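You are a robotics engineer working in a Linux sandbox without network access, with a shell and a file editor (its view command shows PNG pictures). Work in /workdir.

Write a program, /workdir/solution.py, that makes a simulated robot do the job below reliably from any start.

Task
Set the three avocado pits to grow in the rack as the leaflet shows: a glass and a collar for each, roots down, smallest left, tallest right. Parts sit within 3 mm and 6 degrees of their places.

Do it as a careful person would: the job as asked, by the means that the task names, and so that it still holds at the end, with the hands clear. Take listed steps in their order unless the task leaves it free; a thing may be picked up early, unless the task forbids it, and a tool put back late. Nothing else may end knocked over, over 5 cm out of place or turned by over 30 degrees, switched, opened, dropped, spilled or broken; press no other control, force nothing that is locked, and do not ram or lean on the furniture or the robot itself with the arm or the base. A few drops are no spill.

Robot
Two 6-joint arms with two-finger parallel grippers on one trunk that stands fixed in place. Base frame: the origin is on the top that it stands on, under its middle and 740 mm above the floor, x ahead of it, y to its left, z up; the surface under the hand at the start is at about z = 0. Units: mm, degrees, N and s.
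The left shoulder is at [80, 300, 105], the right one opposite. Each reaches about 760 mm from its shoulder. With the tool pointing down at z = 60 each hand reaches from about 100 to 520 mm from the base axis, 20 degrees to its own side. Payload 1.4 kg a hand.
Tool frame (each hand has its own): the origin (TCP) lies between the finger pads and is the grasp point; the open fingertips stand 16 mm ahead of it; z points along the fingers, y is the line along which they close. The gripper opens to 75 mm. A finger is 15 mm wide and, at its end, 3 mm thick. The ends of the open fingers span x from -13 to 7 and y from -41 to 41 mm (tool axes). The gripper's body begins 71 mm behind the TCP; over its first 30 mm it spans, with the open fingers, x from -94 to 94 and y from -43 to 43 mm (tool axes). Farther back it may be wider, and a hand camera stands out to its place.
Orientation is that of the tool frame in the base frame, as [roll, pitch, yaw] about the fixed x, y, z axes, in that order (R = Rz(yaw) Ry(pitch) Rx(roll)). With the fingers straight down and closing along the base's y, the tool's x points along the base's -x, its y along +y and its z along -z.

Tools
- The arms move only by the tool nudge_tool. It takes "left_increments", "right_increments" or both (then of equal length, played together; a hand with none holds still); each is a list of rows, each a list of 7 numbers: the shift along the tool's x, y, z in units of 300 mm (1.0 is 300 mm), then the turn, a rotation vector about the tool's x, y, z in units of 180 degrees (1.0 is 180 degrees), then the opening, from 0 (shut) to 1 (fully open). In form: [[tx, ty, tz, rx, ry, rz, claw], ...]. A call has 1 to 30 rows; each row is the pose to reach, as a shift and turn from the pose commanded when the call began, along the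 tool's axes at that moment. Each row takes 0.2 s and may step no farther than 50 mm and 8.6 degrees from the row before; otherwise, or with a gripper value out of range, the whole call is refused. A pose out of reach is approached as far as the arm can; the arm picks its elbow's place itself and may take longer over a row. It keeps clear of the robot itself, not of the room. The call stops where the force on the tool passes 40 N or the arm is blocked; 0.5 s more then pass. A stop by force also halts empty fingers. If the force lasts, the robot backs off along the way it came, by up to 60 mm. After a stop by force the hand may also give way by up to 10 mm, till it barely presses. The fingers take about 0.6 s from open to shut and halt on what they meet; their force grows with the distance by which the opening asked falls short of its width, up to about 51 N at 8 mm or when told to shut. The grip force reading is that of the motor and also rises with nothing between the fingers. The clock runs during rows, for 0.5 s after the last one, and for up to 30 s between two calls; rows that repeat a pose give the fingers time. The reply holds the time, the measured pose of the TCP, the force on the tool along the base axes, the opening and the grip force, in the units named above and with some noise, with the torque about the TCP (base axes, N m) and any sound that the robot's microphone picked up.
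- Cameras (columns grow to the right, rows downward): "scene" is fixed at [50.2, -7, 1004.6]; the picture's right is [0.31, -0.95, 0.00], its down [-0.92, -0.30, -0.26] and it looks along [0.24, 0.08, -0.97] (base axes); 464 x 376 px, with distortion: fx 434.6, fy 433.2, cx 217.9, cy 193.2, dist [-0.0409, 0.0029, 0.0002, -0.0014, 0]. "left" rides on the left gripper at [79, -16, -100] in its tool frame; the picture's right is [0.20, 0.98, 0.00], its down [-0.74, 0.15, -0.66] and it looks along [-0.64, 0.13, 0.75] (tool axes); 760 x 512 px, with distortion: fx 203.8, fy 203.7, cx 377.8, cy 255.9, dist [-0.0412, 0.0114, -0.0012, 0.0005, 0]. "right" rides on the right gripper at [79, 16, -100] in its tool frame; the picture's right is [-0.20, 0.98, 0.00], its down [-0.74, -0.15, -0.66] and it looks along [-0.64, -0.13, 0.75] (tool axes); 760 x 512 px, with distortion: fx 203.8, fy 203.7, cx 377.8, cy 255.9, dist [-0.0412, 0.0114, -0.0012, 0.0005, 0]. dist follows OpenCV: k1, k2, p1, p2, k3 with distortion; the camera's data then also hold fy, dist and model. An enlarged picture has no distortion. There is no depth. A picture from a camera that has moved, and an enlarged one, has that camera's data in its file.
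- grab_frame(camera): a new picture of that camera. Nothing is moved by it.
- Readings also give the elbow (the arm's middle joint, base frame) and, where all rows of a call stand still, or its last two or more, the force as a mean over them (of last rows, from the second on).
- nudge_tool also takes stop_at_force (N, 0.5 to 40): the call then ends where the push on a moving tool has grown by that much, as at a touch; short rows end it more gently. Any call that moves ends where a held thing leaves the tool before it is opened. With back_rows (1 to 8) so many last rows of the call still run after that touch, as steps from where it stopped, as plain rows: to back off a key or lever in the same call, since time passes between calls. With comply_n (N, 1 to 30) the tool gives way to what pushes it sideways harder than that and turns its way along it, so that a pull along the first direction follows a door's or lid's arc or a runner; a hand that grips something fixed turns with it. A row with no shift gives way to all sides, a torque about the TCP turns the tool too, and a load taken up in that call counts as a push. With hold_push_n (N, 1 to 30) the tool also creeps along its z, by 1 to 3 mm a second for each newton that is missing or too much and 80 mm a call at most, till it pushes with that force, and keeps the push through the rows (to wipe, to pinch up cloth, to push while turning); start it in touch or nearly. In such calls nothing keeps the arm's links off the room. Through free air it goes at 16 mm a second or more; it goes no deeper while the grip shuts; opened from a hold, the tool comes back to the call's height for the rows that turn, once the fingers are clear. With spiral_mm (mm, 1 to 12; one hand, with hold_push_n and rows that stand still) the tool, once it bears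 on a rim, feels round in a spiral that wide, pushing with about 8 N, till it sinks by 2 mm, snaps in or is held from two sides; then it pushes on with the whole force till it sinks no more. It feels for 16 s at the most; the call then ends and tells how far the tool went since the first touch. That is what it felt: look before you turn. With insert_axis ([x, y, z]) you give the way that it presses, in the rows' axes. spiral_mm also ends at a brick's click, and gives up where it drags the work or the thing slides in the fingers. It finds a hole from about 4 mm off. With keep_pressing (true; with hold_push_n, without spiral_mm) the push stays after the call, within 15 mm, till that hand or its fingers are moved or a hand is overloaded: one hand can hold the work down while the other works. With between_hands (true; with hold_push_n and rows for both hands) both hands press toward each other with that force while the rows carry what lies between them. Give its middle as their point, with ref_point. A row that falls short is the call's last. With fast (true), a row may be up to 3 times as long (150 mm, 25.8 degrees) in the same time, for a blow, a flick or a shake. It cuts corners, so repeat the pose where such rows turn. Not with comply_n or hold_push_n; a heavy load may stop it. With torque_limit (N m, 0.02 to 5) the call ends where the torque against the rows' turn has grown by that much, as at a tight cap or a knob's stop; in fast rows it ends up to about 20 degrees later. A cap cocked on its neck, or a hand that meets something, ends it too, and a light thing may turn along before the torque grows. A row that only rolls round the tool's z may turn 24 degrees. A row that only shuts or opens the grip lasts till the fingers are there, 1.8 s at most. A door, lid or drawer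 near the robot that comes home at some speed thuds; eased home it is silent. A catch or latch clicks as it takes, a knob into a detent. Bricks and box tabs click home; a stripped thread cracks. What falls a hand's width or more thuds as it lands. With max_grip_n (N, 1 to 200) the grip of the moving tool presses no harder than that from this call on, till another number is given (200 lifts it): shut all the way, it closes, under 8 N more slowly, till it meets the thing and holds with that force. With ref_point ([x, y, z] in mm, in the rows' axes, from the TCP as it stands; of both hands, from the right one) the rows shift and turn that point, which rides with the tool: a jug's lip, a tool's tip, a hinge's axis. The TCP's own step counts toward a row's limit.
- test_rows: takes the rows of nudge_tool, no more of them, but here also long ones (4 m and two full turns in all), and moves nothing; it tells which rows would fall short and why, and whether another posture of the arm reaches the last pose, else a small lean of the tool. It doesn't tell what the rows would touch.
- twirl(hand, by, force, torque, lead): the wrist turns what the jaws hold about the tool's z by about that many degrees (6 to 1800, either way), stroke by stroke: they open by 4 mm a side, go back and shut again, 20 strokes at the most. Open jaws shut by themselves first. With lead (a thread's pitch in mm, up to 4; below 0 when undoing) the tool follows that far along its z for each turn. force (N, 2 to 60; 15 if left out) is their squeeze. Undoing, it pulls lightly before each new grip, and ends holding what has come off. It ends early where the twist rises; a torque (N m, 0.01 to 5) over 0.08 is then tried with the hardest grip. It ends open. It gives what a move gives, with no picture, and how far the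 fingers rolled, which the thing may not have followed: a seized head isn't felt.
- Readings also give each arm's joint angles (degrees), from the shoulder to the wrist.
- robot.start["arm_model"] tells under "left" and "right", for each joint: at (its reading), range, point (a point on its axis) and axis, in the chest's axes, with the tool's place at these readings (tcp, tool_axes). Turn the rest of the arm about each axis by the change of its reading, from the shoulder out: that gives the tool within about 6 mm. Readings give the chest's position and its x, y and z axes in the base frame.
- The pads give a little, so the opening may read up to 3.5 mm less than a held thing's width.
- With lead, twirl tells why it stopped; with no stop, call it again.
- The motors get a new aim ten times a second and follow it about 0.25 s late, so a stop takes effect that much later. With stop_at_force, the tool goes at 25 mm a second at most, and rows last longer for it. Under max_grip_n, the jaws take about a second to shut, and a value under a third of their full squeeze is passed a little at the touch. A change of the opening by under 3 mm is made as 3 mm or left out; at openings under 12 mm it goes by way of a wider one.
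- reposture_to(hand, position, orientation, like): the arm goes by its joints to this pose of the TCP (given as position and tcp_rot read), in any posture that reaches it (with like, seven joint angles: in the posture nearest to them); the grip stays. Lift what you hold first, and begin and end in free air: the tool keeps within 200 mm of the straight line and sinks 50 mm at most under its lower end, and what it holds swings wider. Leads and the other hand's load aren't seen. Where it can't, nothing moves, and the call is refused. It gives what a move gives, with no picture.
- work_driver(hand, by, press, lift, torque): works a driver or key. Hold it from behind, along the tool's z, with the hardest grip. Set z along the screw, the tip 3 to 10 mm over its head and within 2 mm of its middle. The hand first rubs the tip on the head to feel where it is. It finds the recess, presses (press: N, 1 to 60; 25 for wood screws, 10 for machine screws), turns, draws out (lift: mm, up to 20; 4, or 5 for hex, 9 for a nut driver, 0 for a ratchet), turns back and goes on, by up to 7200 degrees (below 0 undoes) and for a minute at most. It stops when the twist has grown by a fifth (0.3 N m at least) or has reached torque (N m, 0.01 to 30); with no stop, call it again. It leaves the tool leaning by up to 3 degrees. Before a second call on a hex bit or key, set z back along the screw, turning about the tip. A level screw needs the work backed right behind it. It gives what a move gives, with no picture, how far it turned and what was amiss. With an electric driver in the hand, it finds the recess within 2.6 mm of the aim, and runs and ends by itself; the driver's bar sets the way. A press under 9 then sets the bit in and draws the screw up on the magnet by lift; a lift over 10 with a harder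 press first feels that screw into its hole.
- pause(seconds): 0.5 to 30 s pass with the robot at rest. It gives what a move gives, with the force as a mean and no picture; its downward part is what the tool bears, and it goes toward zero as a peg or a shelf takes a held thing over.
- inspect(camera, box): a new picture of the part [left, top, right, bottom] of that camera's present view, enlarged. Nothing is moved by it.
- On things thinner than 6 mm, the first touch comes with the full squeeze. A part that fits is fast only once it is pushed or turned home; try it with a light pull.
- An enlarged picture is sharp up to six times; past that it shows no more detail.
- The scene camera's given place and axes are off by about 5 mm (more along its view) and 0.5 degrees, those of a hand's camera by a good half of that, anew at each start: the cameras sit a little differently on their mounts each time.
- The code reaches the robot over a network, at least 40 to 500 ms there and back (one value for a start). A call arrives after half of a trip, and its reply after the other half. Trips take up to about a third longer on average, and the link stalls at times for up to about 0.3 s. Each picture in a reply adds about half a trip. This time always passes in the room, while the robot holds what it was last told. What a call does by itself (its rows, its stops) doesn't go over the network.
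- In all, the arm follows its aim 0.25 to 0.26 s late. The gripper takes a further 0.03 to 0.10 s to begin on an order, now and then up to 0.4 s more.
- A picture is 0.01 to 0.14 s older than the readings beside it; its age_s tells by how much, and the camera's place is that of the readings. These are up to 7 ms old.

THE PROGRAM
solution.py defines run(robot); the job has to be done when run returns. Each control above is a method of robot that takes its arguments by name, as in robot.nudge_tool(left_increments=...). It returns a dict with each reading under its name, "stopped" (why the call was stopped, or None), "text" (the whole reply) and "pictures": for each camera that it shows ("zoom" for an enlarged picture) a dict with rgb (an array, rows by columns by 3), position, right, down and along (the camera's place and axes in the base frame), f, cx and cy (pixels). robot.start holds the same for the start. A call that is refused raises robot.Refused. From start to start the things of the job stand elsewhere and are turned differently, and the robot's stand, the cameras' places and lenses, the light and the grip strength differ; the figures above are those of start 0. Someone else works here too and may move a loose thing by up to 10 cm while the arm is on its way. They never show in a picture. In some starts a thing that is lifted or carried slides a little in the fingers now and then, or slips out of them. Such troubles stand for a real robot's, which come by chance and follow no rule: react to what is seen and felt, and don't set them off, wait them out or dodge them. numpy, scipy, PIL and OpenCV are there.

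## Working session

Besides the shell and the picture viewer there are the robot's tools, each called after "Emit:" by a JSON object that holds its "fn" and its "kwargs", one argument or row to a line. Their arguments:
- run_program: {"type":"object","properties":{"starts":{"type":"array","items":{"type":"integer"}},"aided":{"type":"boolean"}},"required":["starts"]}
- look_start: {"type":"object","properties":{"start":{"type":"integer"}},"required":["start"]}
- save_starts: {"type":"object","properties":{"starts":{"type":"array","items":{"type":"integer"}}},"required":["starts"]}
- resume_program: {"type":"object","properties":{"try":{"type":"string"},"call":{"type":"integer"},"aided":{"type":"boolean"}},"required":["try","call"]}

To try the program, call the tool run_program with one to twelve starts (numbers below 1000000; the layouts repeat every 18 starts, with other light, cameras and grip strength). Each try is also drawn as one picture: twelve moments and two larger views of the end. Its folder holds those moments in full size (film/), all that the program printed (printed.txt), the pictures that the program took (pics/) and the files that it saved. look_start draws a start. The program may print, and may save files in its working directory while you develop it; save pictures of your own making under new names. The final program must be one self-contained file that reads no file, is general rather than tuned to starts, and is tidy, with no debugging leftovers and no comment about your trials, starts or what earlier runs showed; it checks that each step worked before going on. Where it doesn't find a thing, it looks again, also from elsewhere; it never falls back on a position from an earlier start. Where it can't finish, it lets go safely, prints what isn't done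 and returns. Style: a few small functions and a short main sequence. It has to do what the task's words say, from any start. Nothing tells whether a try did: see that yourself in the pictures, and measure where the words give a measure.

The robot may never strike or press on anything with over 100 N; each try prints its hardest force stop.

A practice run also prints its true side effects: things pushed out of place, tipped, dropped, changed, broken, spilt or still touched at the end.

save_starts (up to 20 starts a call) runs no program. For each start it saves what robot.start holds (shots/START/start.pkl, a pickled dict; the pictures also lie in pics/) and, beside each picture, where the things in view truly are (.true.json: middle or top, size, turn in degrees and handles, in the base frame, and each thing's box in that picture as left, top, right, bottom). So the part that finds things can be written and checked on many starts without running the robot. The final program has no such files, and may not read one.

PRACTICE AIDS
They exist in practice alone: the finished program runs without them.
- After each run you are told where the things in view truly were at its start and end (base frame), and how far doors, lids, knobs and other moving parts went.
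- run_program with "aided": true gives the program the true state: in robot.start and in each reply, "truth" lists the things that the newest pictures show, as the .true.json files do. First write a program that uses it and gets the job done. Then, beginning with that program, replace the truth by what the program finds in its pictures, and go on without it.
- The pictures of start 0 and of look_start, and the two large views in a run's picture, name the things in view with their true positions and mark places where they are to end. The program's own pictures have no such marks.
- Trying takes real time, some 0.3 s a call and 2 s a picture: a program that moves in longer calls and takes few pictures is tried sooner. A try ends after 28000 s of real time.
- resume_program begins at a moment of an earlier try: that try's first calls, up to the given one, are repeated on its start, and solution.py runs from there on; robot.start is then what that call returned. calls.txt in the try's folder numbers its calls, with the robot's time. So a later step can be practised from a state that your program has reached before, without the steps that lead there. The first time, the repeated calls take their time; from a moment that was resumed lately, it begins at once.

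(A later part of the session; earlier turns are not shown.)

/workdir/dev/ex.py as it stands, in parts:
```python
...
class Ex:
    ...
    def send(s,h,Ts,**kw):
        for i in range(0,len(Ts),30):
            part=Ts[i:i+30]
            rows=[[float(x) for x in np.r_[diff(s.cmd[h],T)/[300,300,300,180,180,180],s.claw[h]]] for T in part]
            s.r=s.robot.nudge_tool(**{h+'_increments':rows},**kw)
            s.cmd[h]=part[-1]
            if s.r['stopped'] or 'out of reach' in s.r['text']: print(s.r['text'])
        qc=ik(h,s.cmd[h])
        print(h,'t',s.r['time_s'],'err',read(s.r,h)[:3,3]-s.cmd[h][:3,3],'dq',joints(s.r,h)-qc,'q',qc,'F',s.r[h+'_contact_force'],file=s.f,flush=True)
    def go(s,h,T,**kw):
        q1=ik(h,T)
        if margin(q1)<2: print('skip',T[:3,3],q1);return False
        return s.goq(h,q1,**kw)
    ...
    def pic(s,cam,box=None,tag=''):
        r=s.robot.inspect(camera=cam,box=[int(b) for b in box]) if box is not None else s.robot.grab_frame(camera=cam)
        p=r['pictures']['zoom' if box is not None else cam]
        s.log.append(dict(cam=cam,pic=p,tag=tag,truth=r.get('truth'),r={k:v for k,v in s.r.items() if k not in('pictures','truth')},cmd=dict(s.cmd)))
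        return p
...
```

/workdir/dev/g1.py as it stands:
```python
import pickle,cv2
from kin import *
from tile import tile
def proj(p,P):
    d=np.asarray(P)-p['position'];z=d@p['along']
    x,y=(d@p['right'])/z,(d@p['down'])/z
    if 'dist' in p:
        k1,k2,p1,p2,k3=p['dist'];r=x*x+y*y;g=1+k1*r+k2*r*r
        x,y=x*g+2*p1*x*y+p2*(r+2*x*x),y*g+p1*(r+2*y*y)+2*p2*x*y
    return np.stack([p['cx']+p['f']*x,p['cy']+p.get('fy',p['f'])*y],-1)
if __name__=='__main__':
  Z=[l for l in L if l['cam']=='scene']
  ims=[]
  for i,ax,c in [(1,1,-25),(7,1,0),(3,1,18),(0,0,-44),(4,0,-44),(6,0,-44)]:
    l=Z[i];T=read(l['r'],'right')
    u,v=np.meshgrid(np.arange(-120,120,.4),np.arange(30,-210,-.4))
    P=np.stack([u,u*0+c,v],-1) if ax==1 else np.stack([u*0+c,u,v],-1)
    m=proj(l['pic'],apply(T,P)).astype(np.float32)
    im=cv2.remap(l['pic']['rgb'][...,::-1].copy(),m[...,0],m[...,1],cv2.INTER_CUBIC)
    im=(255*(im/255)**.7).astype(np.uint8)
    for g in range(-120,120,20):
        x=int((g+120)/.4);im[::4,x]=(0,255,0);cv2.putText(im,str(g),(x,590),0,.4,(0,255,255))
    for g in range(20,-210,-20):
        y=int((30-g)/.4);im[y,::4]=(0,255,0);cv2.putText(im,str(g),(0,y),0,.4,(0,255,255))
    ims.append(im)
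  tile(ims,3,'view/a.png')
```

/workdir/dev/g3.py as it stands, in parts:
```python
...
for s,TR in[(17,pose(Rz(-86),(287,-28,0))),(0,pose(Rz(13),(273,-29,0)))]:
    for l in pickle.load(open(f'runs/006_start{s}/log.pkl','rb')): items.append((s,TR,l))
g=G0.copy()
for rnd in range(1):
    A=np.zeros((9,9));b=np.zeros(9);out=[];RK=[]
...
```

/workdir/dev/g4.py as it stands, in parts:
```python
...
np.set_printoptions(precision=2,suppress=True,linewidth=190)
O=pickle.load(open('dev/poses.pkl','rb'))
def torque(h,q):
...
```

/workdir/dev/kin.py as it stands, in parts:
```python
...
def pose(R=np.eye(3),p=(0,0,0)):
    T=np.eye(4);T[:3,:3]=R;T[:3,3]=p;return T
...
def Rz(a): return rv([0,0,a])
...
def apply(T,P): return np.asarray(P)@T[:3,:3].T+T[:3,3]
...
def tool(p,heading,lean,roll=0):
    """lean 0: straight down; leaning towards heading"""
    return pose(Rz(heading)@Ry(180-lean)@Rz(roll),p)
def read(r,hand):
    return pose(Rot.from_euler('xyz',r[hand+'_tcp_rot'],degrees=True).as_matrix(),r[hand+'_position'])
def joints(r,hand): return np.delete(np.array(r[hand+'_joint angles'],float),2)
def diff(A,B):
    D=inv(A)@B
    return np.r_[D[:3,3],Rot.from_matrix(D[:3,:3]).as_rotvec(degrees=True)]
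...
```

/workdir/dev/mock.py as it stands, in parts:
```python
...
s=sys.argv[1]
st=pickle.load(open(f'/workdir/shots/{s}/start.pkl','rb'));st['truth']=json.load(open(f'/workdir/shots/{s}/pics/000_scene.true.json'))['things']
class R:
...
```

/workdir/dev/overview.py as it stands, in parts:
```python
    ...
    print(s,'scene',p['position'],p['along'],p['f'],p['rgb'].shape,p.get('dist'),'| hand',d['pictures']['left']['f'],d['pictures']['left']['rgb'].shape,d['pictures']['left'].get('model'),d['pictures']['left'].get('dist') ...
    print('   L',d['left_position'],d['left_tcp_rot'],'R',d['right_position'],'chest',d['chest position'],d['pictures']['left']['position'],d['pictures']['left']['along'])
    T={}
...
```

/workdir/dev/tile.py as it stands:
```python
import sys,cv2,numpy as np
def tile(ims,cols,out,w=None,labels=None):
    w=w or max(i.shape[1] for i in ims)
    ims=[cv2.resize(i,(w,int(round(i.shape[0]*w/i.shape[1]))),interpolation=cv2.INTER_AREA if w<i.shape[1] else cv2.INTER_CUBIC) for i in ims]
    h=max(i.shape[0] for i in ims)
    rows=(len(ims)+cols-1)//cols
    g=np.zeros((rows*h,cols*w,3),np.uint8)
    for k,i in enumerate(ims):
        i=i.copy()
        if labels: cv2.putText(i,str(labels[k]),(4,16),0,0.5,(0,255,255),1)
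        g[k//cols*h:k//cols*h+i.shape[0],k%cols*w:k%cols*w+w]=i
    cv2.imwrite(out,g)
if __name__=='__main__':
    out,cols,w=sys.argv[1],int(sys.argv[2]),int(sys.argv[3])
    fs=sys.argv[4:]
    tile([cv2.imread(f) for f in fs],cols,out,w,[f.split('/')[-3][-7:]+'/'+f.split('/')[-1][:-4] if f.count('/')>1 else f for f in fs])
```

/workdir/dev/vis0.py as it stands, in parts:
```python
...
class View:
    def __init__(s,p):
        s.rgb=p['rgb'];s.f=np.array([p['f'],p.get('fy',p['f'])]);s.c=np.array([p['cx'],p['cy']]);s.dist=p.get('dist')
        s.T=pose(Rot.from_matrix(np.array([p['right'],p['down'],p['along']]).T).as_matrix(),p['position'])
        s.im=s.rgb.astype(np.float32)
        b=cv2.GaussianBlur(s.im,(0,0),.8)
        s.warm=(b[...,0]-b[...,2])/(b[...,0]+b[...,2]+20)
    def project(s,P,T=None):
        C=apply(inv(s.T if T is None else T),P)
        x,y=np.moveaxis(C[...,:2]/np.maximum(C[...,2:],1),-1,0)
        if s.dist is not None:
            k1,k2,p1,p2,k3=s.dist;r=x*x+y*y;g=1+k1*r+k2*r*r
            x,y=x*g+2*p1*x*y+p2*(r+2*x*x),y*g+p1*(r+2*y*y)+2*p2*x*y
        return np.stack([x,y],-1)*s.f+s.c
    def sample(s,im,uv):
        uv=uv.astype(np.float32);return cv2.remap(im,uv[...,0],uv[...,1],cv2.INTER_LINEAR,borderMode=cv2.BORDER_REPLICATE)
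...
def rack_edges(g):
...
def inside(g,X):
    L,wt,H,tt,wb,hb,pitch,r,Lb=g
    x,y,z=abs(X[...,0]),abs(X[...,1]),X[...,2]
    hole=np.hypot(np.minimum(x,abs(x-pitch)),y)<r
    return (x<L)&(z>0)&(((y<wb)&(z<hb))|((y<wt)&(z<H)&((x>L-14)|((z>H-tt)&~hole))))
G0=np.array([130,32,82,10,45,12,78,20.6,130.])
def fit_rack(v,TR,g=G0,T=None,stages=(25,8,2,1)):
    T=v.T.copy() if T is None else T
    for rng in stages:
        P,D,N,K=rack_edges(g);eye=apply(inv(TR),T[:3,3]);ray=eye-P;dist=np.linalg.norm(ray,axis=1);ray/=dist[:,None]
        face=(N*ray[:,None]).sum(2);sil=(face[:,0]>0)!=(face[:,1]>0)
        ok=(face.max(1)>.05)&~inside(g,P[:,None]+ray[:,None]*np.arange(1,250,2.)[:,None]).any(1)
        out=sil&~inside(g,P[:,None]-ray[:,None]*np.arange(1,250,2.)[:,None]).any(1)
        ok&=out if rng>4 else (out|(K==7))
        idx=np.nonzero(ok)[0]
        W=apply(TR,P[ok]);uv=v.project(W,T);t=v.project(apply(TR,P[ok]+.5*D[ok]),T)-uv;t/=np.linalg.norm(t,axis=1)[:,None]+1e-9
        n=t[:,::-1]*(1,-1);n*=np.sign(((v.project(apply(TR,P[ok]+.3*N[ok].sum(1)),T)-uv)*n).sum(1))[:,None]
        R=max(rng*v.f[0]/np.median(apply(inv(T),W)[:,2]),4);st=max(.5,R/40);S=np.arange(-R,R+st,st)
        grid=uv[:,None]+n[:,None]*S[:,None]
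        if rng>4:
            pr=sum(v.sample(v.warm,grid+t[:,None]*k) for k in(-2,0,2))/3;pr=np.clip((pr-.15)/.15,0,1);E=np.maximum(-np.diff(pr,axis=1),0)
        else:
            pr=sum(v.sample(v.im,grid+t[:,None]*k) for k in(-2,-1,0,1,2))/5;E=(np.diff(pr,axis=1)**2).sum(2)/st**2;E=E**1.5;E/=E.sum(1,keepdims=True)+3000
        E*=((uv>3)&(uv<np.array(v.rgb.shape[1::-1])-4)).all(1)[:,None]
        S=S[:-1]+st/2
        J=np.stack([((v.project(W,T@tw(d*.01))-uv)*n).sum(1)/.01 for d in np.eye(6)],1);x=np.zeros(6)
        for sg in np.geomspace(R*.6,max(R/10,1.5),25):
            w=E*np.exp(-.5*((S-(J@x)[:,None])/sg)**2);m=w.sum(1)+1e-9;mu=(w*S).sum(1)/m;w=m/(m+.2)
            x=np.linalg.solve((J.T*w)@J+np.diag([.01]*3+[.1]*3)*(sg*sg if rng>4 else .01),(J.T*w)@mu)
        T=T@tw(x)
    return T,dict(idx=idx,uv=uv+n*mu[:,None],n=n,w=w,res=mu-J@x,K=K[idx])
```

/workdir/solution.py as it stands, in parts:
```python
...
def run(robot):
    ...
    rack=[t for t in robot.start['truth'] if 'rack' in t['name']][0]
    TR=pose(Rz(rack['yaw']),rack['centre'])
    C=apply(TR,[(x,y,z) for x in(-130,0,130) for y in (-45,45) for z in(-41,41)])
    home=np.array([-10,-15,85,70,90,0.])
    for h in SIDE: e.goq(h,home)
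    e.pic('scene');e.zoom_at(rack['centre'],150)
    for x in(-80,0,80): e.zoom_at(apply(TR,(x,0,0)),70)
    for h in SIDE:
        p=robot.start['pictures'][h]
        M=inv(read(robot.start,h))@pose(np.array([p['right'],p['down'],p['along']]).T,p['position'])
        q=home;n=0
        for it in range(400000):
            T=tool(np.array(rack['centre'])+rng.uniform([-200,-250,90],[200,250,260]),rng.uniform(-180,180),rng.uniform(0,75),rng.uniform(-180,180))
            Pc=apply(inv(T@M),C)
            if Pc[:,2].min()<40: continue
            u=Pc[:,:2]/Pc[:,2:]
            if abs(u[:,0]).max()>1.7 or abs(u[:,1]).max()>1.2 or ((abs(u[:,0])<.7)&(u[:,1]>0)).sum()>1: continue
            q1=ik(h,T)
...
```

```bash
cd /workdir; cat > dev/g5.py <<'E'
import pickle,time
from vis0 import *
from tile import tile
TR=pose(Rz(13),(273,-29,0))
L=[l for l in pickle.load(open(f'runs/006_start0/log.pkl','rb')) if l['cam']=='right' and 'dist' not in l['pic'] and not l['tag']]
ims=[]
for l in L[2:6]:
    v=View(l['pic']);T,o=fit_rack(v,TR,G0)
    im=cv2.resize(v.rgb[...,::-1],None,fx=1.3,fy=1.3,interpolation=cv2.INTER_CUBIC)
    im=(255*(im/255)**.8).astype(np.uint8)
    P=v.project(apply(TR,rack_edges(G0)[0][o['idx']]),T)
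    for p,w in zip(P,o['w']): cv2.circle(im,tuple((((p+.5)*1.3-.5)*16).round().astype(int)),12,(0,255,0) if w>.5 else (0,0,255),-1,cv2.LINE_AA,4)
    ims.append(im)
tile(ims,2,'view/a.png')
E
python3 dev/g5.py
```

```text
(no output)
```

View /workdir/view/a.png

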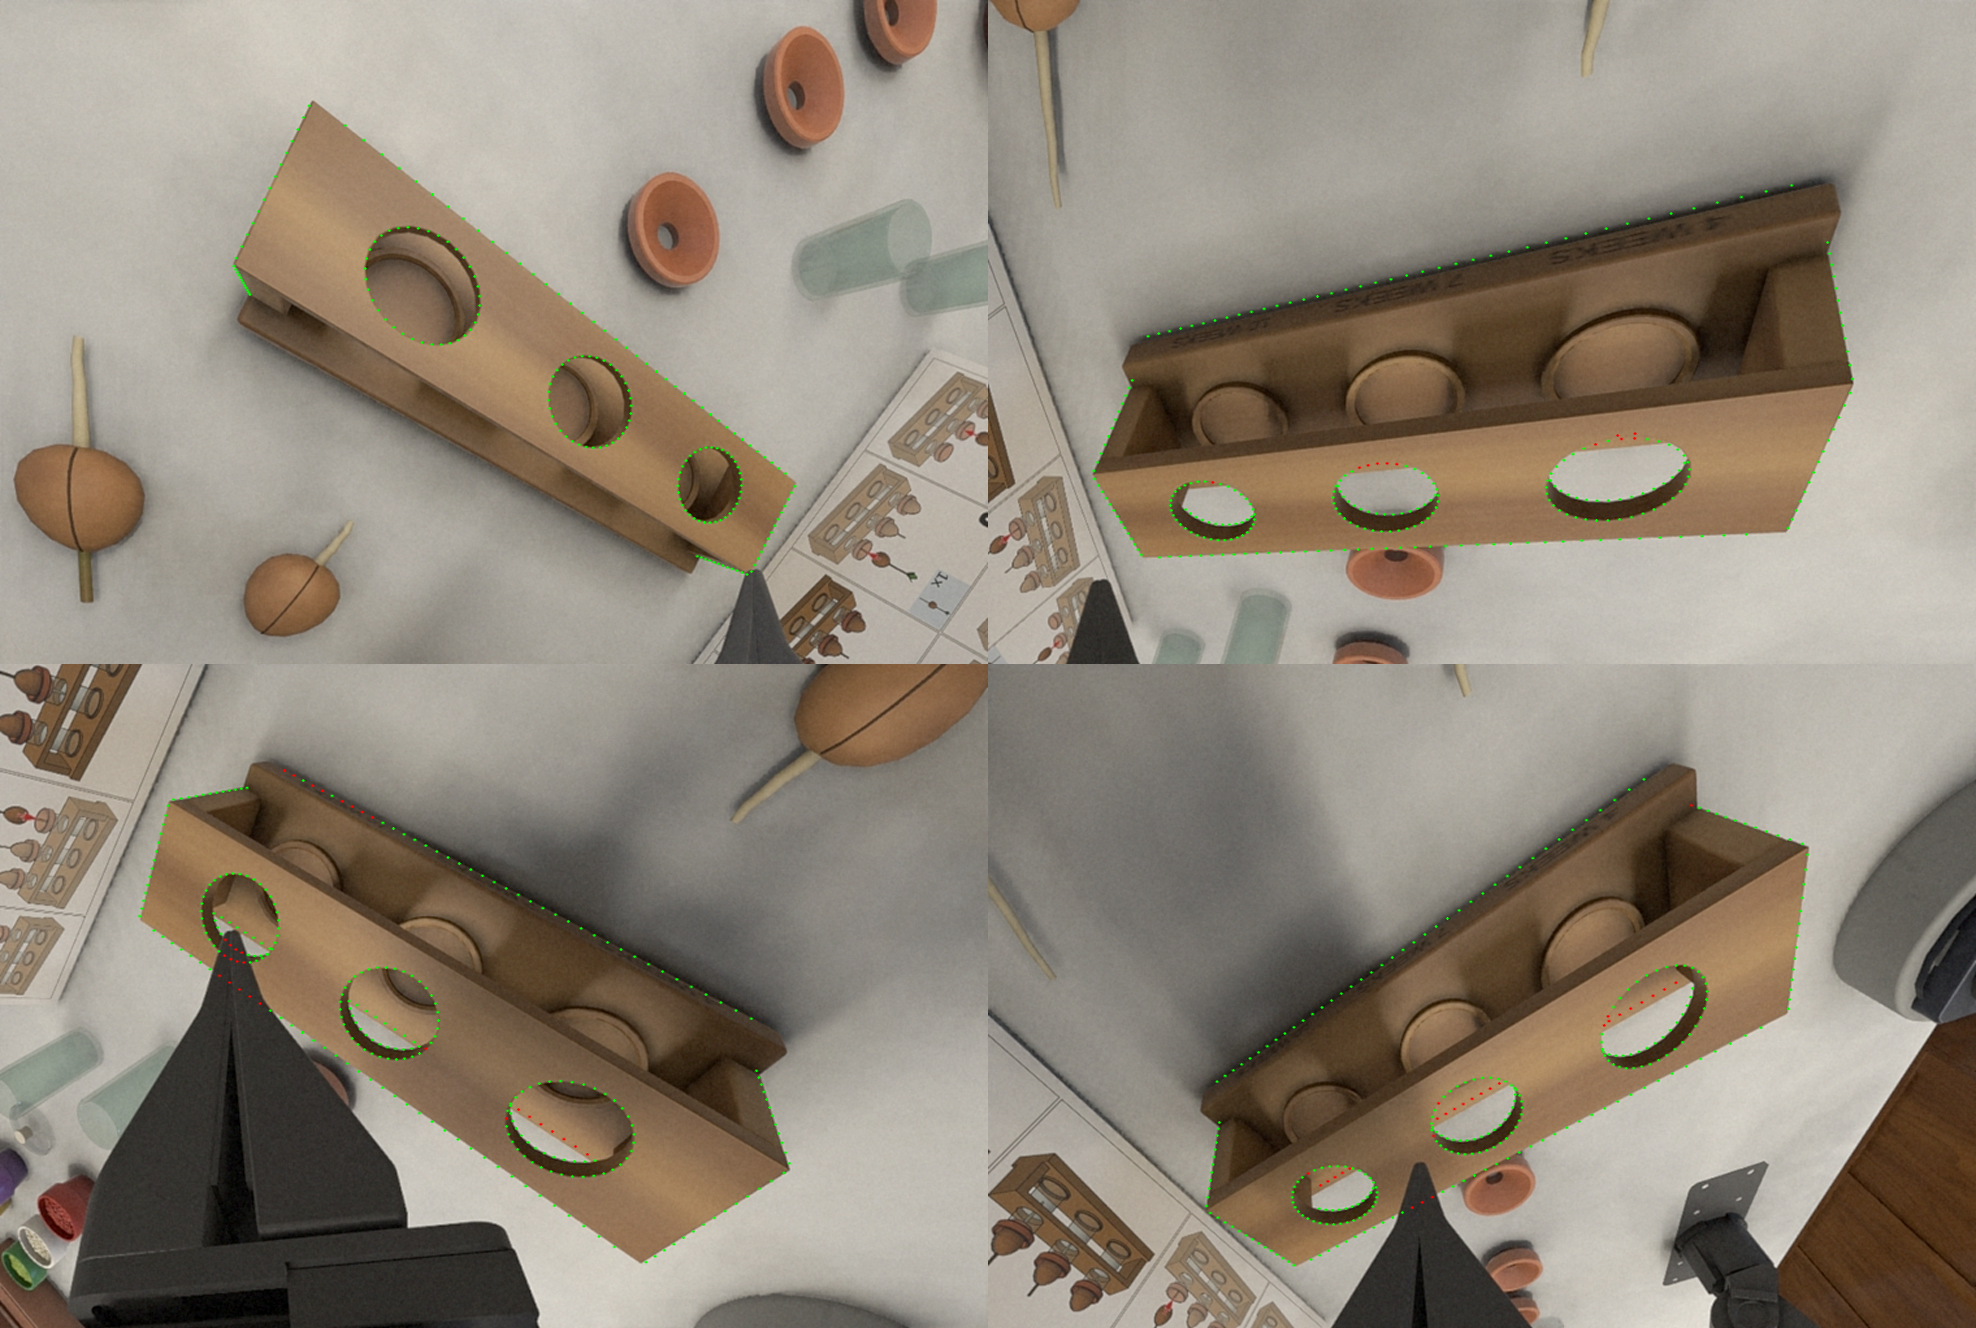

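```bash
cd /workdir; python3 - <<'E'
s=open('dev/vis0.py').read()
s=s.replace("G0=np.array([130,32,82,10,45,12,78,20.6,130.])","G0=np.array([130,32,82,10,45,16,78,20.6,130.])")
s=s.replace("/5;E=(np.diff(pr,axis=1)**2).sum(2)/st**2;","/5;dp=np.diff(pr,axis=1)/st;E=np.where((K[idx]==7)[:,None],(dp**2).sum(2),6*np.maximum(dp[...,2]*v.wb-dp[...,0],0)**2);")
s=s.replace("        b=cv2.Gauss","        px=s.im[::8,::8].reshape(-1,3);px=px[px[:,2]>60];s.wb=np.percentile(px[:,0]/px[:,2],30)\n        b=cv2.Gauss")
s=s.replace("np.arange(1,250,2.)[:,None]).any(1)\n        ok&=","np.arange(1,250,2.)[:,None]).any(1)\n        out|=(K==3)&~inside(g,P[:,None]-ray[:,None]*np.arange(1,250,2.)[:,None]).any(1)&sil\n        ok&=").replace("face.max(1)>.05","face.max(1)>0")
open('dev/vis0.py','w').write(s)
E
sed -i 's/range(1):/range(2):/' dev/g3.py; python3 dev/g3.py; python3 dev/g4.py | grep -v -e read-fk -e mount
```

```text
[(0, 3378, 0.44, 0.45), (1, 1952, 0.02, 0.47), (2, 1675, -0.25, 0.38), (3, 2733, 0.39, 0.55), (4, 433, 0.17, 0.73), (5, 115, 0.62, 0.21), (6, 1683, -0.28, 0.64), (7, 9337, 0.05, 0.48), (8, 1508, 0.3, 0.38)]
[129.79  31.79  79.76   9.4   44.57  16.48  78.    20.59 129.62] [0.24 0.89 0.93 0.99] 0.3926380566647998
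[(0, 3345, 0.07, 0.22), (1, 1910, -0.04, 0.25), (2, 1572, -0.11, 0.26), (3, 2860, 0.13, 0.32), (4, 265, 0.09, 0.47), (5, 115, -0.25, 0.17), (6, 1683, -0.07, 0.44), (7, 9240, 0.02, 0.33), (8, 1520, 0.09, 0.28)]
[129.75  31.76  79.09   9.3   44.56  16.33  78.    20.6  129.66] [0.15 0.9  0.94 0.99] 0.2923524096769048
   off    [1.55 1.29 0.96 0.45 0.3  0.25] | [-2.09  0.63  0.12  2.86 -0.57 -0.9 ] [ 0.7   3.56  5.37 -0.18  0.01 -0.02]
   +base  [0.88 0.83 1.08 0.27 0.21 0.31] | [-1.22  0.55  0.12  3.27 -0.93 -0.62] [ 1.21  5.24  3.19 -0.19 -0.06 -0.11] [ 9.63 -0.64 -3.88  0.36 -0.71 -1.33]
   +sag   [1.06 1.06 1.05 0.28 0.29 0.23] | [-1.67  1.31 -2.71  2.72 -0.49 -0.91] [ 0.98  2.8   6.39 -0.15  0.05  0.  ] [ 0.   -0.03  0.36  0.79 -0.19 -0.  ]
   +gain  [1.81 1.16 0.84 0.32 0.24 0.31] | [-1.6   1.39 -0.78  3.17 -0.58 -0.97] [ 0.44  3.45  5.89 -0.2   0.1   0.07] [-0.32 -1.02 -0.48 -1.22  0.02  0.08]
   all    [0.5  0.61 1.17 0.21 0.23 0.27] |
   off    [1.11 0.95 0.66 0.17 0.2  0.18] | [-0.21 -0.02  0.84  0.26  0.26 -3.06] [ 0.28 -0.46  3.74 -0.2  -0.03 -0.09]
   +base  [0.36 0.47 0.36 0.15 0.24 0.12] | [-0.32  0.06  0.27  1.03 -0.01 -2.93] [-0.01  0.84  1.72 -0.17 -0.03 -0.07] [ 3.94  2.35 -4.43 -0.12 -0.54  0.23]
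   +sag   [0.76 0.9  0.69 0.18 0.2  0.17] | [-0.26 -0.28  0.56  0.02  0.25 -3.15] [ 0.44 -0.85  4.39 -0.14 -0.04 -0.11] [-0.    0.03  0.04  0.47 -0.03  0.  ]
   +gain  [0.73 0.74 0.69 0.17 0.21 0.18] | [-0.16  0.09  0.89  0.11  0.26 -3.09] [ 0.41 -0.22  2.94 -0.21  0.01 -0.06] [-0.22 -0.09 -0.33 -0.25  0.13  0.  ]
   all    [0.35 0.51 0.43 0.14 0.2  0.11] |
   off    [0.72 1.09 0.62 0.23 0.25 0.13] | [-0.76  0.38  0.16  1.24 -0.05  0.25] [-0.96  0.8  -6.    0.13  0.01  0.06]
   +base  [0.68 0.58 0.63 0.15 0.16 0.09] | [-1.01  0.08 -0.04  1.64 -0.41  0.57] [-0.66  1.48 -6.57  0.1   0.02  0.04] [ 2.17 -0.77 -4.07  0.52 -0.28 -0.34]
   +sag   [0.6  1.05 0.61 0.2  0.2  0.15] | [-0.7   0.45 -1.14  1.17 -0.12  0.29] [-0.79 -0.35 -4.58  0.14  0.03  0.07] [ 0.   -0.02  0.16  0.49  0.8  -0.  ]
   +gain  [0.51 0.99 0.56 0.19 0.16 0.16] | [-0.74  0.36 -0.17  1.58 -0.02  0.26] [-0.81 -0.29 -4.73  0.14  0.03  0.07] [ 0.09 -0.35 -0.22 -0.69 -0.24 -0.04]
   all    [0.72 0.62 0.55 0.09 0.11 0.09] |
   off    [1.43 1.59 1.1  0.4  0.26 0.18] | [ 0.16  0.94 -0.73  0.94  0.41 -2.57] [-2.08 -2.46  0.35  0.25 -0.19 -0.12]
   +base  [0.41 0.86 0.59 0.13 0.15 0.25] | [-0.36  0.38  0.47  0.34 -0.15 -1.8 ] [-2.19  0.08 -2.94  0.15 -0.17 -0.09] [ 3.13  0.51 -2.9  -0.81 -0.74  0.76]
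   +sag   [1.47 1.15 1.38 0.35 0.2  0.16] | [ 0.2   0.44 -4.23  0.92  0.46 -2.36] [-1.84 -3.05  1.01  0.27 -0.24 -0.16] [0.   0.08 0.63 0.19 0.38 0.  ]
   +gain  [1.52 1.36 1.49 0.42 0.25 0.15] | [ 0.15  0.85 -0.88  1.17  0.42 -2.48] [-1.91 -3.18  1.19  0.26 -0.23 -0.15] [ 0.12  0.46  0.27 -0.6   0.   -0.06]
   all    [0.32 0.62 0.42 0.15 0.17 0.2 ] |
```

```bash
cd /workdir
cat > dev/g6.py <<'E'
import pickle,json
from vis0 import *
from tile import tile
np.set_printoptions(precision=1,suppress=True,linewidth=170)
O=[o for o in pickle.load(open('dev/poses.pkl','rb')) if o['s']==0]
L=pickle.load(open('runs/006_start0/log.pkl','rb'))
def unwarp(v,T,c,ax,hw,h0,h1,res):
    side=np.cross(ax,T[:3,3]-c);side/=np.linalg.norm(side)
    h,u=np.meshgrid(np.arange(h0,h1,res),np.arange(-hw,hw,res))
    im=v.sample(v.rgb[...,::-1].copy(),v.project(c+h[...,None]*ax+u[...,None]*side,T))
    for g in range(h0,h1,10):
        x=int((g-h0)/res);im[::5,x]=(0,255,0);cv2.putText(im,str(g),(x,12),0,.4,(0,255,255))
    for g in range(-hw,hw,10): im[int((g+hw)/res),::5]=(0,255,0)
    return im
def load(f):
    p={k:np.array(x) if isinstance(x,list) else x for k,x in json.load(open(f+'.json')).items()};p['rgb']=cv2.imread(f+'.png')[...,::-1].copy();return p
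Ts=pose(p=(0,0,3))@O[1]['T'];ims=[]
for f,pts in[('007',[(1268,580),(1499,693),(1714,808)]),('008',[(85,1412),(290,1363),(433,1323)]),('008',[(180,1060),(331,1098),(404,1117)])]:
    v=View(load(f'runs/003_start0/pics/{f}_zoom'));P=[]
    for u in pts:
        u=(np.array(u)%(600,491))*464/600;d=Ts[:3,:3]@np.r_[(u-v.c)/v.f,1];P.append(Ts[:3,3]+d*(17.5-Ts[2,3])/d[2])
    ax=P[2]-P[0];ax/=np.linalg.norm(ax);print(np.array(P),np.degrees(np.arctan2(ax[1],ax[0])))
    ims.append(unwarp(v,Ts,P[1],ax,30,-90,110,.11))
cv2.imwrite('view/a.png',np.vstack([i[60:-60] if k else i[:-60] for k,i in enumerate(ims)]))
E
python3 dev/g6.py
```

```text
[[ 422.6 -120.8   17.5]
 [ 408.4 -199.6   17.5]
 [ 392.2 -272.    17.5]] -101.36109919115835
[[ 128.9 -145.3   17.5]
 [ 161.1 -199.2   17.5]
 [ 185.5 -236.7   17.5]] -58.23277824537805
[[ 238.3 -145.2   17.5]
 [ 241.1 -191.6   17.5]
 [ 242.3 -213.9   17.5]] -86.66429974886638
```

View /workdir/view/a.png

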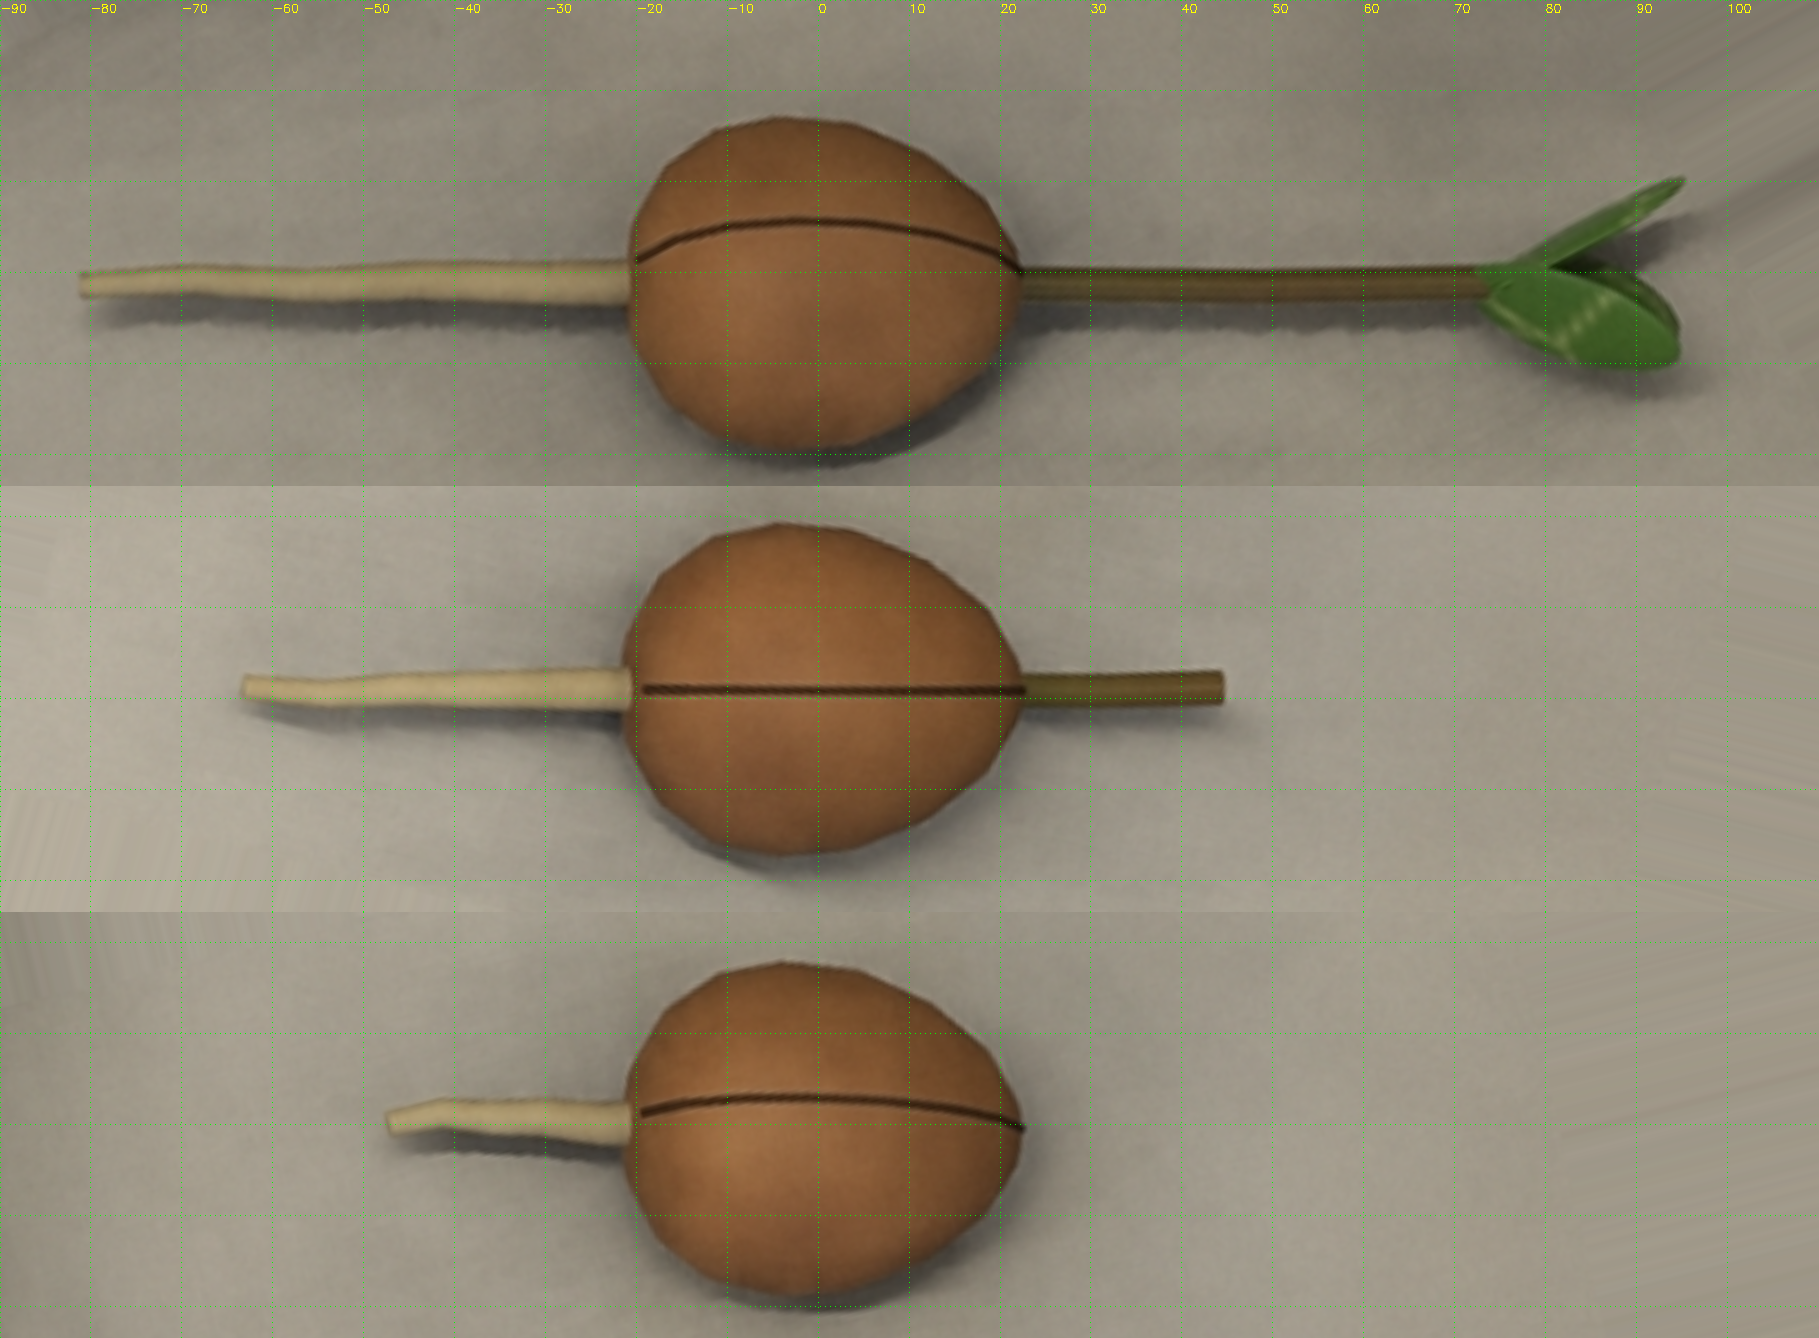

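```bash
cd /workdir; mkdir -p src; cat > src/00_head.py <<'E'
"""Set three avocado pits to grow in the sprouting rack.

The outlines of known shapes are fitted to the pictures. One Kalman filter takes
these fits and keeps both the places of the things and the errors of the arms
and cameras. Grips and paths are planned on that estimate, and each part is
looked at before it is taken, while it is held and after it is let go.

Units are mm, degrees and N. A pose is a 4 x 4 matrix; most functions also take
a stack of them.
"""
from collections import namedtuple
from itertools import accumulate, product

import cv2
import numpy as np
from scipy import ndimage
from scipy.spatial.transform import Rotation

X, Y, Z = 0, 1, 2


class Setback(Exception):
    """A step did not work out; the job may go on after a new look."""


E
cat > src/10_pose.py <<'E'
# ------------------------------------------------------------------------ poses

def shift(position):
    position = np.asarray(position, float)
    pose = np.tile(np.eye(4), position.shape[:-1] + (1, 1))
    pose[..., :3, 3] = position
    return pose


def slide(axis, distance):
    return shift(np.multiply.outer(distance, np.eye(3)[axis]))


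def turn(axis, degrees):
    angle = np.radians(degrees)
    pose = np.tile(np.eye(4), np.shape(angle) + (1, 1))
    i, j = (axis + 1) % 3, (axis + 2) % 3
    pose[..., i, i] = pose[..., j, j] = np.cos(angle)
    pose[..., j, i], pose[..., i, j] = np.sin(angle), -np.sin(angle)
    return pose


def inverse(pose):
    result = np.array(pose)
    result[..., :3, :3] = np.swapaxes(pose[..., :3, :3], -1, -2)
    result[..., :3, 3:] = -result[..., :3, :3] @ pose[..., :3, 3:]
    return result


def moved(pose, points):
    """Points (n x 3) given in the pose's frame, in the frame around it."""
    rotation = np.swapaxes(pose[..., :3, :3], -1, -2)
    return np.asarray(points, float) @ rotation + pose[..., None, :3, 3]


def from_twist(twist):
    """The pose for a shift and a rotation vector."""
    pose = shift(twist[..., :3])
    pose[..., :3, :3] = Rotation.from_rotvec(twist[..., 3:], degrees=True).as_matrix()
    return pose


def twist_between(start, end):
    """Shift and rotation vector from one pose to another, in the first one's axes."""
    step = inverse(start) @ end
    rotation = Rotation.from_matrix(step[..., :3, :3]).as_rotvec(degrees=True)
    return np.concatenate([step[..., :3, 3], rotation], -1)


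def length(vectors):
    return np.sqrt(np.einsum("...i,...i", vectors, vectors))


def unit(vectors):
    return vectors / (length(vectors)[..., None] + 1e-9)


def tilt(pose):
    return np.degrees(np.arccos(np.clip(pose[..., Z, Z], -1, 1)))


E
cat > src/20_shape.py <<'E'
# ----------------------------------------------------------------------- shapes

# A colour is (red - green, green - blue) over the brightness, how far a pixel of
# it may stray from that, and the least step that its outline shows.
WOOD = (0.115, 0.12, 0.09, 0.04)
CLAY = (0.21, 0.08, 0.09, 0.04)
SEED = (0.155, 0.115, 0.07, 0.025)
ROOT = (0.025, 0.07, 0.06, 0.02)
STEM = (0.06, 0.14, 0.10, 0.025)
GLASS = (-0.08, 0.02, 9.0, 0.006)
LEAF = (-0.14, 0.22, 0.13, 0.04)

# Short pieces of edge: where they are, how they run, the normals of the two
# faces that meet there, the colour inside, and whether the edge also shows
# where it is no outline.
Edges = namedtuple("Edges", "points tangents normals colours creases")
# distance: signed distance function. balls: spheres (x, y, z, r) that fill it.
Shape = namedtuple("Shape", "distance edges balls colour")


def joined(parts):
    return Edges(*(np.concatenate(column) for column in zip(*parts)))


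def edge_pieces(points, tangents, first, second, colour, crease=False):
    points, tangents, first, second = np.broadcast_arrays(points, tangents, first, second)
    count = len(points)
    return Edges(points, tangents, np.stack([first, second], 1),
                 np.tile(colour, (count, 1)), np.full(count, crease))


def straight_edge(start, end, first, second):
    run = np.subtract(end, start, dtype=float)
    points = np.linspace(start, end, int(length(run) / 5) + 2)[1:-1]
    return edge_pieces(points, unit(run), first, second, WOOD)


def around(radius, height, offset=0.0):
    angles = np.radians(np.arange(0, 360, 7.5) + offset)
    return np.c_[radius * np.cos(angles), radius * np.sin(angles), np.full(48, height)]


def round_edge(corner, first, second, colour, crease=False, centre=(0, 0, 0)):
    """A circle; the corner and the two normals are given as (radial, axial)."""
    return edge_pieces(around(*corner) + centre, around(1, 0, 90), around(*first),
                       around(*second), colour, crease)


def turned_edges(profile, colour, creases=(), pitch=2.5):
    """Edges of a body of revolution, from its (radius, height) line going up."""
    profile = np.array(profile, float)
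    runs = np.diff(profile, axis=0)
    normals = unit(runs)[:, ::-1] * (1, -1)
    parts = [round_edge(profile[i], normals[i - 1], normals[i], colour, i in creases)
             for i in range(1, len(runs))]
    for start, run, normal in zip(profile, runs, normals):
        count = int(length(run) / pitch) + 1
        for part in (np.arange(count) + 0.5) / count:
            parts.append(edge_pieces(
                around(*(start + part * run), 3.75), around(*unit(run), 3.75),
                around(*normal), around(*normal, 7.5), colour))
    return joined(parts)


def turned_distance(profile):
    """Signed distance to a body of revolution, tabulated near its section."""
    low, high, fine = np.array([-40, -100]), np.array([40, 110]), 4
    section = np.vstack([profile, np.array(profile)[::-1] * (-1, 1)])
    mask = np.zeros((fine * (high - low) + 1)[::-1], np.uint8)
    cv2.fillPoly(mask, [np.rint((section - low) * fine).astype(np.int32)], 1)
    table = (ndimage.distance_transform_edt(1 - mask)
             - ndimage.distance_transform_edt(mask)) / fine

    def distance(points):
        place = np.stack([length(points[..., :2]), points[..., Z]], -1)
        near = np.clip(place, low, high)
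        cell = np.rint((near - low) * fine).astype(int)
        return table[cell[..., 1], cell[..., 0]] + length(place - near)
    return distance


def box_distance(points, centre, half):
    beyond = np.abs(points - centre) - half
    return length(np.maximum(beyond, 0)) + np.minimum(beyond.max(-1), 0)


def ball_row(start, end, radius, count):
    return np.c_[np.linspace(start, end, count), np.full(count, radius)]


def ball_ring(radius, height, size):
    return np.c_[around(radius - size, height)[::6], np.full(8, size)]


HOLE_PITCH, HOLE_RADIUS, RACK_FLOOR, RACK_TOP = 78, 20.6, 20, 82


def rack_distance(points):
    folded = np.concatenate([np.abs(points[..., :2]), points[..., 2:]], -1)
    off_hole = np.minimum(folded[..., X], np.abs(folded[..., X] - HOLE_PITCH))
    top = np.maximum(box_distance(folded, (0, 0, 77), (130, 32, 5)),
                     HOLE_RADIUS - np.hypot(off_hole, folded[..., Y]))
    base = box_distance(folded, (0, 0, 11), (130, 45, 9))
    post = box_distance(folded, (123, 0, 46), (7, 32, 26))
    return np.minimum(top, np.minimum(base, post))


def rack_shape():
    """The origin is under the middle; the labelled front looks along -y."""
    parts = []
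    for (width, z, up), side in product(
            [(31.8, 81.8, 1), (31.8, 72.3, -1), (44.55, 19.2, 1), (44.55, 2.7, -1)], (-1, 1)):
        x, y = 129.75 * side, width * side
        parts.append(straight_edge((-x, y, z), (x, y, z), (0, 0, up), (0, side, 0)))
        parts.append(straight_edge((x, -y, z), (x, y, z), (0, 0, up), (side, 0, 0)))
    for end, side in product((-1, 1), repeat=2):
        x, y = 129.75 * end, 31.8 * side
        parts.append(straight_edge((x, y, 20), (x, y, 82), (end, 0, 0), (0, side, 0)))
    for x, (z, up) in product((-HOLE_PITCH, 0, HOLE_PITCH), [(82, 1), (72.3, -1)]):
        parts.append(round_edge((HOLE_RADIUS, z), (0, up), (-1, 0), WOOD, up > 0, (x, 0, 0)))
    balls = [ball_row((-122, side * y, z), (122, side * y, z), 8, 12)
             for (y, z), side in product([(26, 77), (37, 12)], (-1, 1))]
    return Shape(rack_distance, joined(parts), np.vstack(balls), WOOD)


def glass_shape():
    """The origin is in the middle of the foot."""
    profile = [(0, 0), (19.3, 0), (20, 0.7), (20, 90), (0, 90)]
    balls = [ball_row((0, 0, 20), (0, 0, 70), 20, 4), ball_ring(20, 4, 4), ball_ring(20, 86, 4)]
    return Shape(turned_distance(profile), turned_edges(profile, GLASS),
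                 np.vstack(balls), GLASS)


def collar_shape():
    """The origin is in the middle of the foot."""
    profile = [(6.5, 0), (16, 0), (16, 7), (27, 16), (27, 23.3), (26.3, 24), (23.5, 24),
               (6.5, 4), (6.5, 0)]
    balls = [ball_ring(27, 20, 4), ball_ring(16, 4, 4)]
    return Shape(turned_distance(profile), turned_edges(profile, CLAY, creases=[6]),
                 np.vstack(balls), CLAY)


def pit_shape(root_end, stem_end, leafy=False):
    """The origin is in the middle of the seed, whose stem points along z."""
    seed = [(2.3, -21.8), (6, -21), (12.3, -17.3), (16.7, -11), (18, -4), (17.2, 4.3),
            (14, 12), (8.8, 18.5), (2, 22)]
    root = [(0, root_end), (1.3, root_end), seed[0]]
    stem = [seed[-1], (1.9, stem_end), (0, stem_end)]
    crown = [(11, stem_end + 12), (12, stem_end + 22), (0, stem_end + 22)]
    edges = [turned_edges(seed, SEED), turned_edges(root, ROOT, pitch=4)]
    balls = [[(0, 0, -3, 18), (0, 0, 8, 14)], ball_row((0, 0, root_end + 2), (0, 0, -28), 2, 6)]
    if stem_end > 30:
        edges.append(turned_edges(stem[:2] if leafy else stem, STEM))
        balls.append(ball_row((0, 0, 28), (0, 0, stem_end - 2), 2, 5))
    if leafy:
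        balls.append([(0, 0, stem_end + 13, 13)])
    profile = root + seed + (stem[:2] + crown if leafy else stem)
    return Shape(turned_distance(profile), joined(edges), np.vstack(balls), SEED)


E
cat > src/30_arm.py <<'E'
# ------------------------------------------------------------------ the estimate

class Estimate:
    """A Kalman filter on small errors, to which arms and things add blocks."""

    def __init__(self):
        self.errors, self.covariance = np.zeros(0), np.zeros((0, 0))

    def add(self, spread):
        block = np.arange(len(spread)) + len(self.errors)
        self.errors = np.pad(self.errors, (0, len(spread)))
        self.covariance = np.pad(self.covariance, (0, len(spread)))
        self.reset(block, spread)
        return block

    def reset(self, block, spread, kept=0.0):
        """Forget these errors, or all but the kept share of them."""
        self.errors[block] *= kept
        self.covariance[block] *= kept
        self.covariance[:, block] *= kept
        self.loosen(block, np.sqrt(1 - kept ** 2) * np.array(spread))

    def loosen(self, block, spread):
        self.covariance[block, block] += np.square(spread)

    def jacobian(self, pose_function, block):
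        """How the pose that the function gives depends on these errors."""
        here, probes = pose_function(), []
        for index in block:
            self.errors[index] += 0.01
            probes.append(pose_function())
            self.errors[index] -= 0.01
        result = np.zeros((6, len(self.errors)))
        result[:, block] = twist_between(here, np.array(probes)).T / 0.01
        return result

    def spread_of(self, jacobian):
        return jacobian @ self.covariance @ jacobian.T

    def surprise(self, jacobian, offset, noise):
        return offset @ np.linalg.solve(self.spread_of(jacobian) + noise, offset)

    def update(self, jacobian, offset, noise):
        linked = jacobian @ self.covariance
        gain = np.linalg.solve(self.spread_of(jacobian) + noise, linked).T
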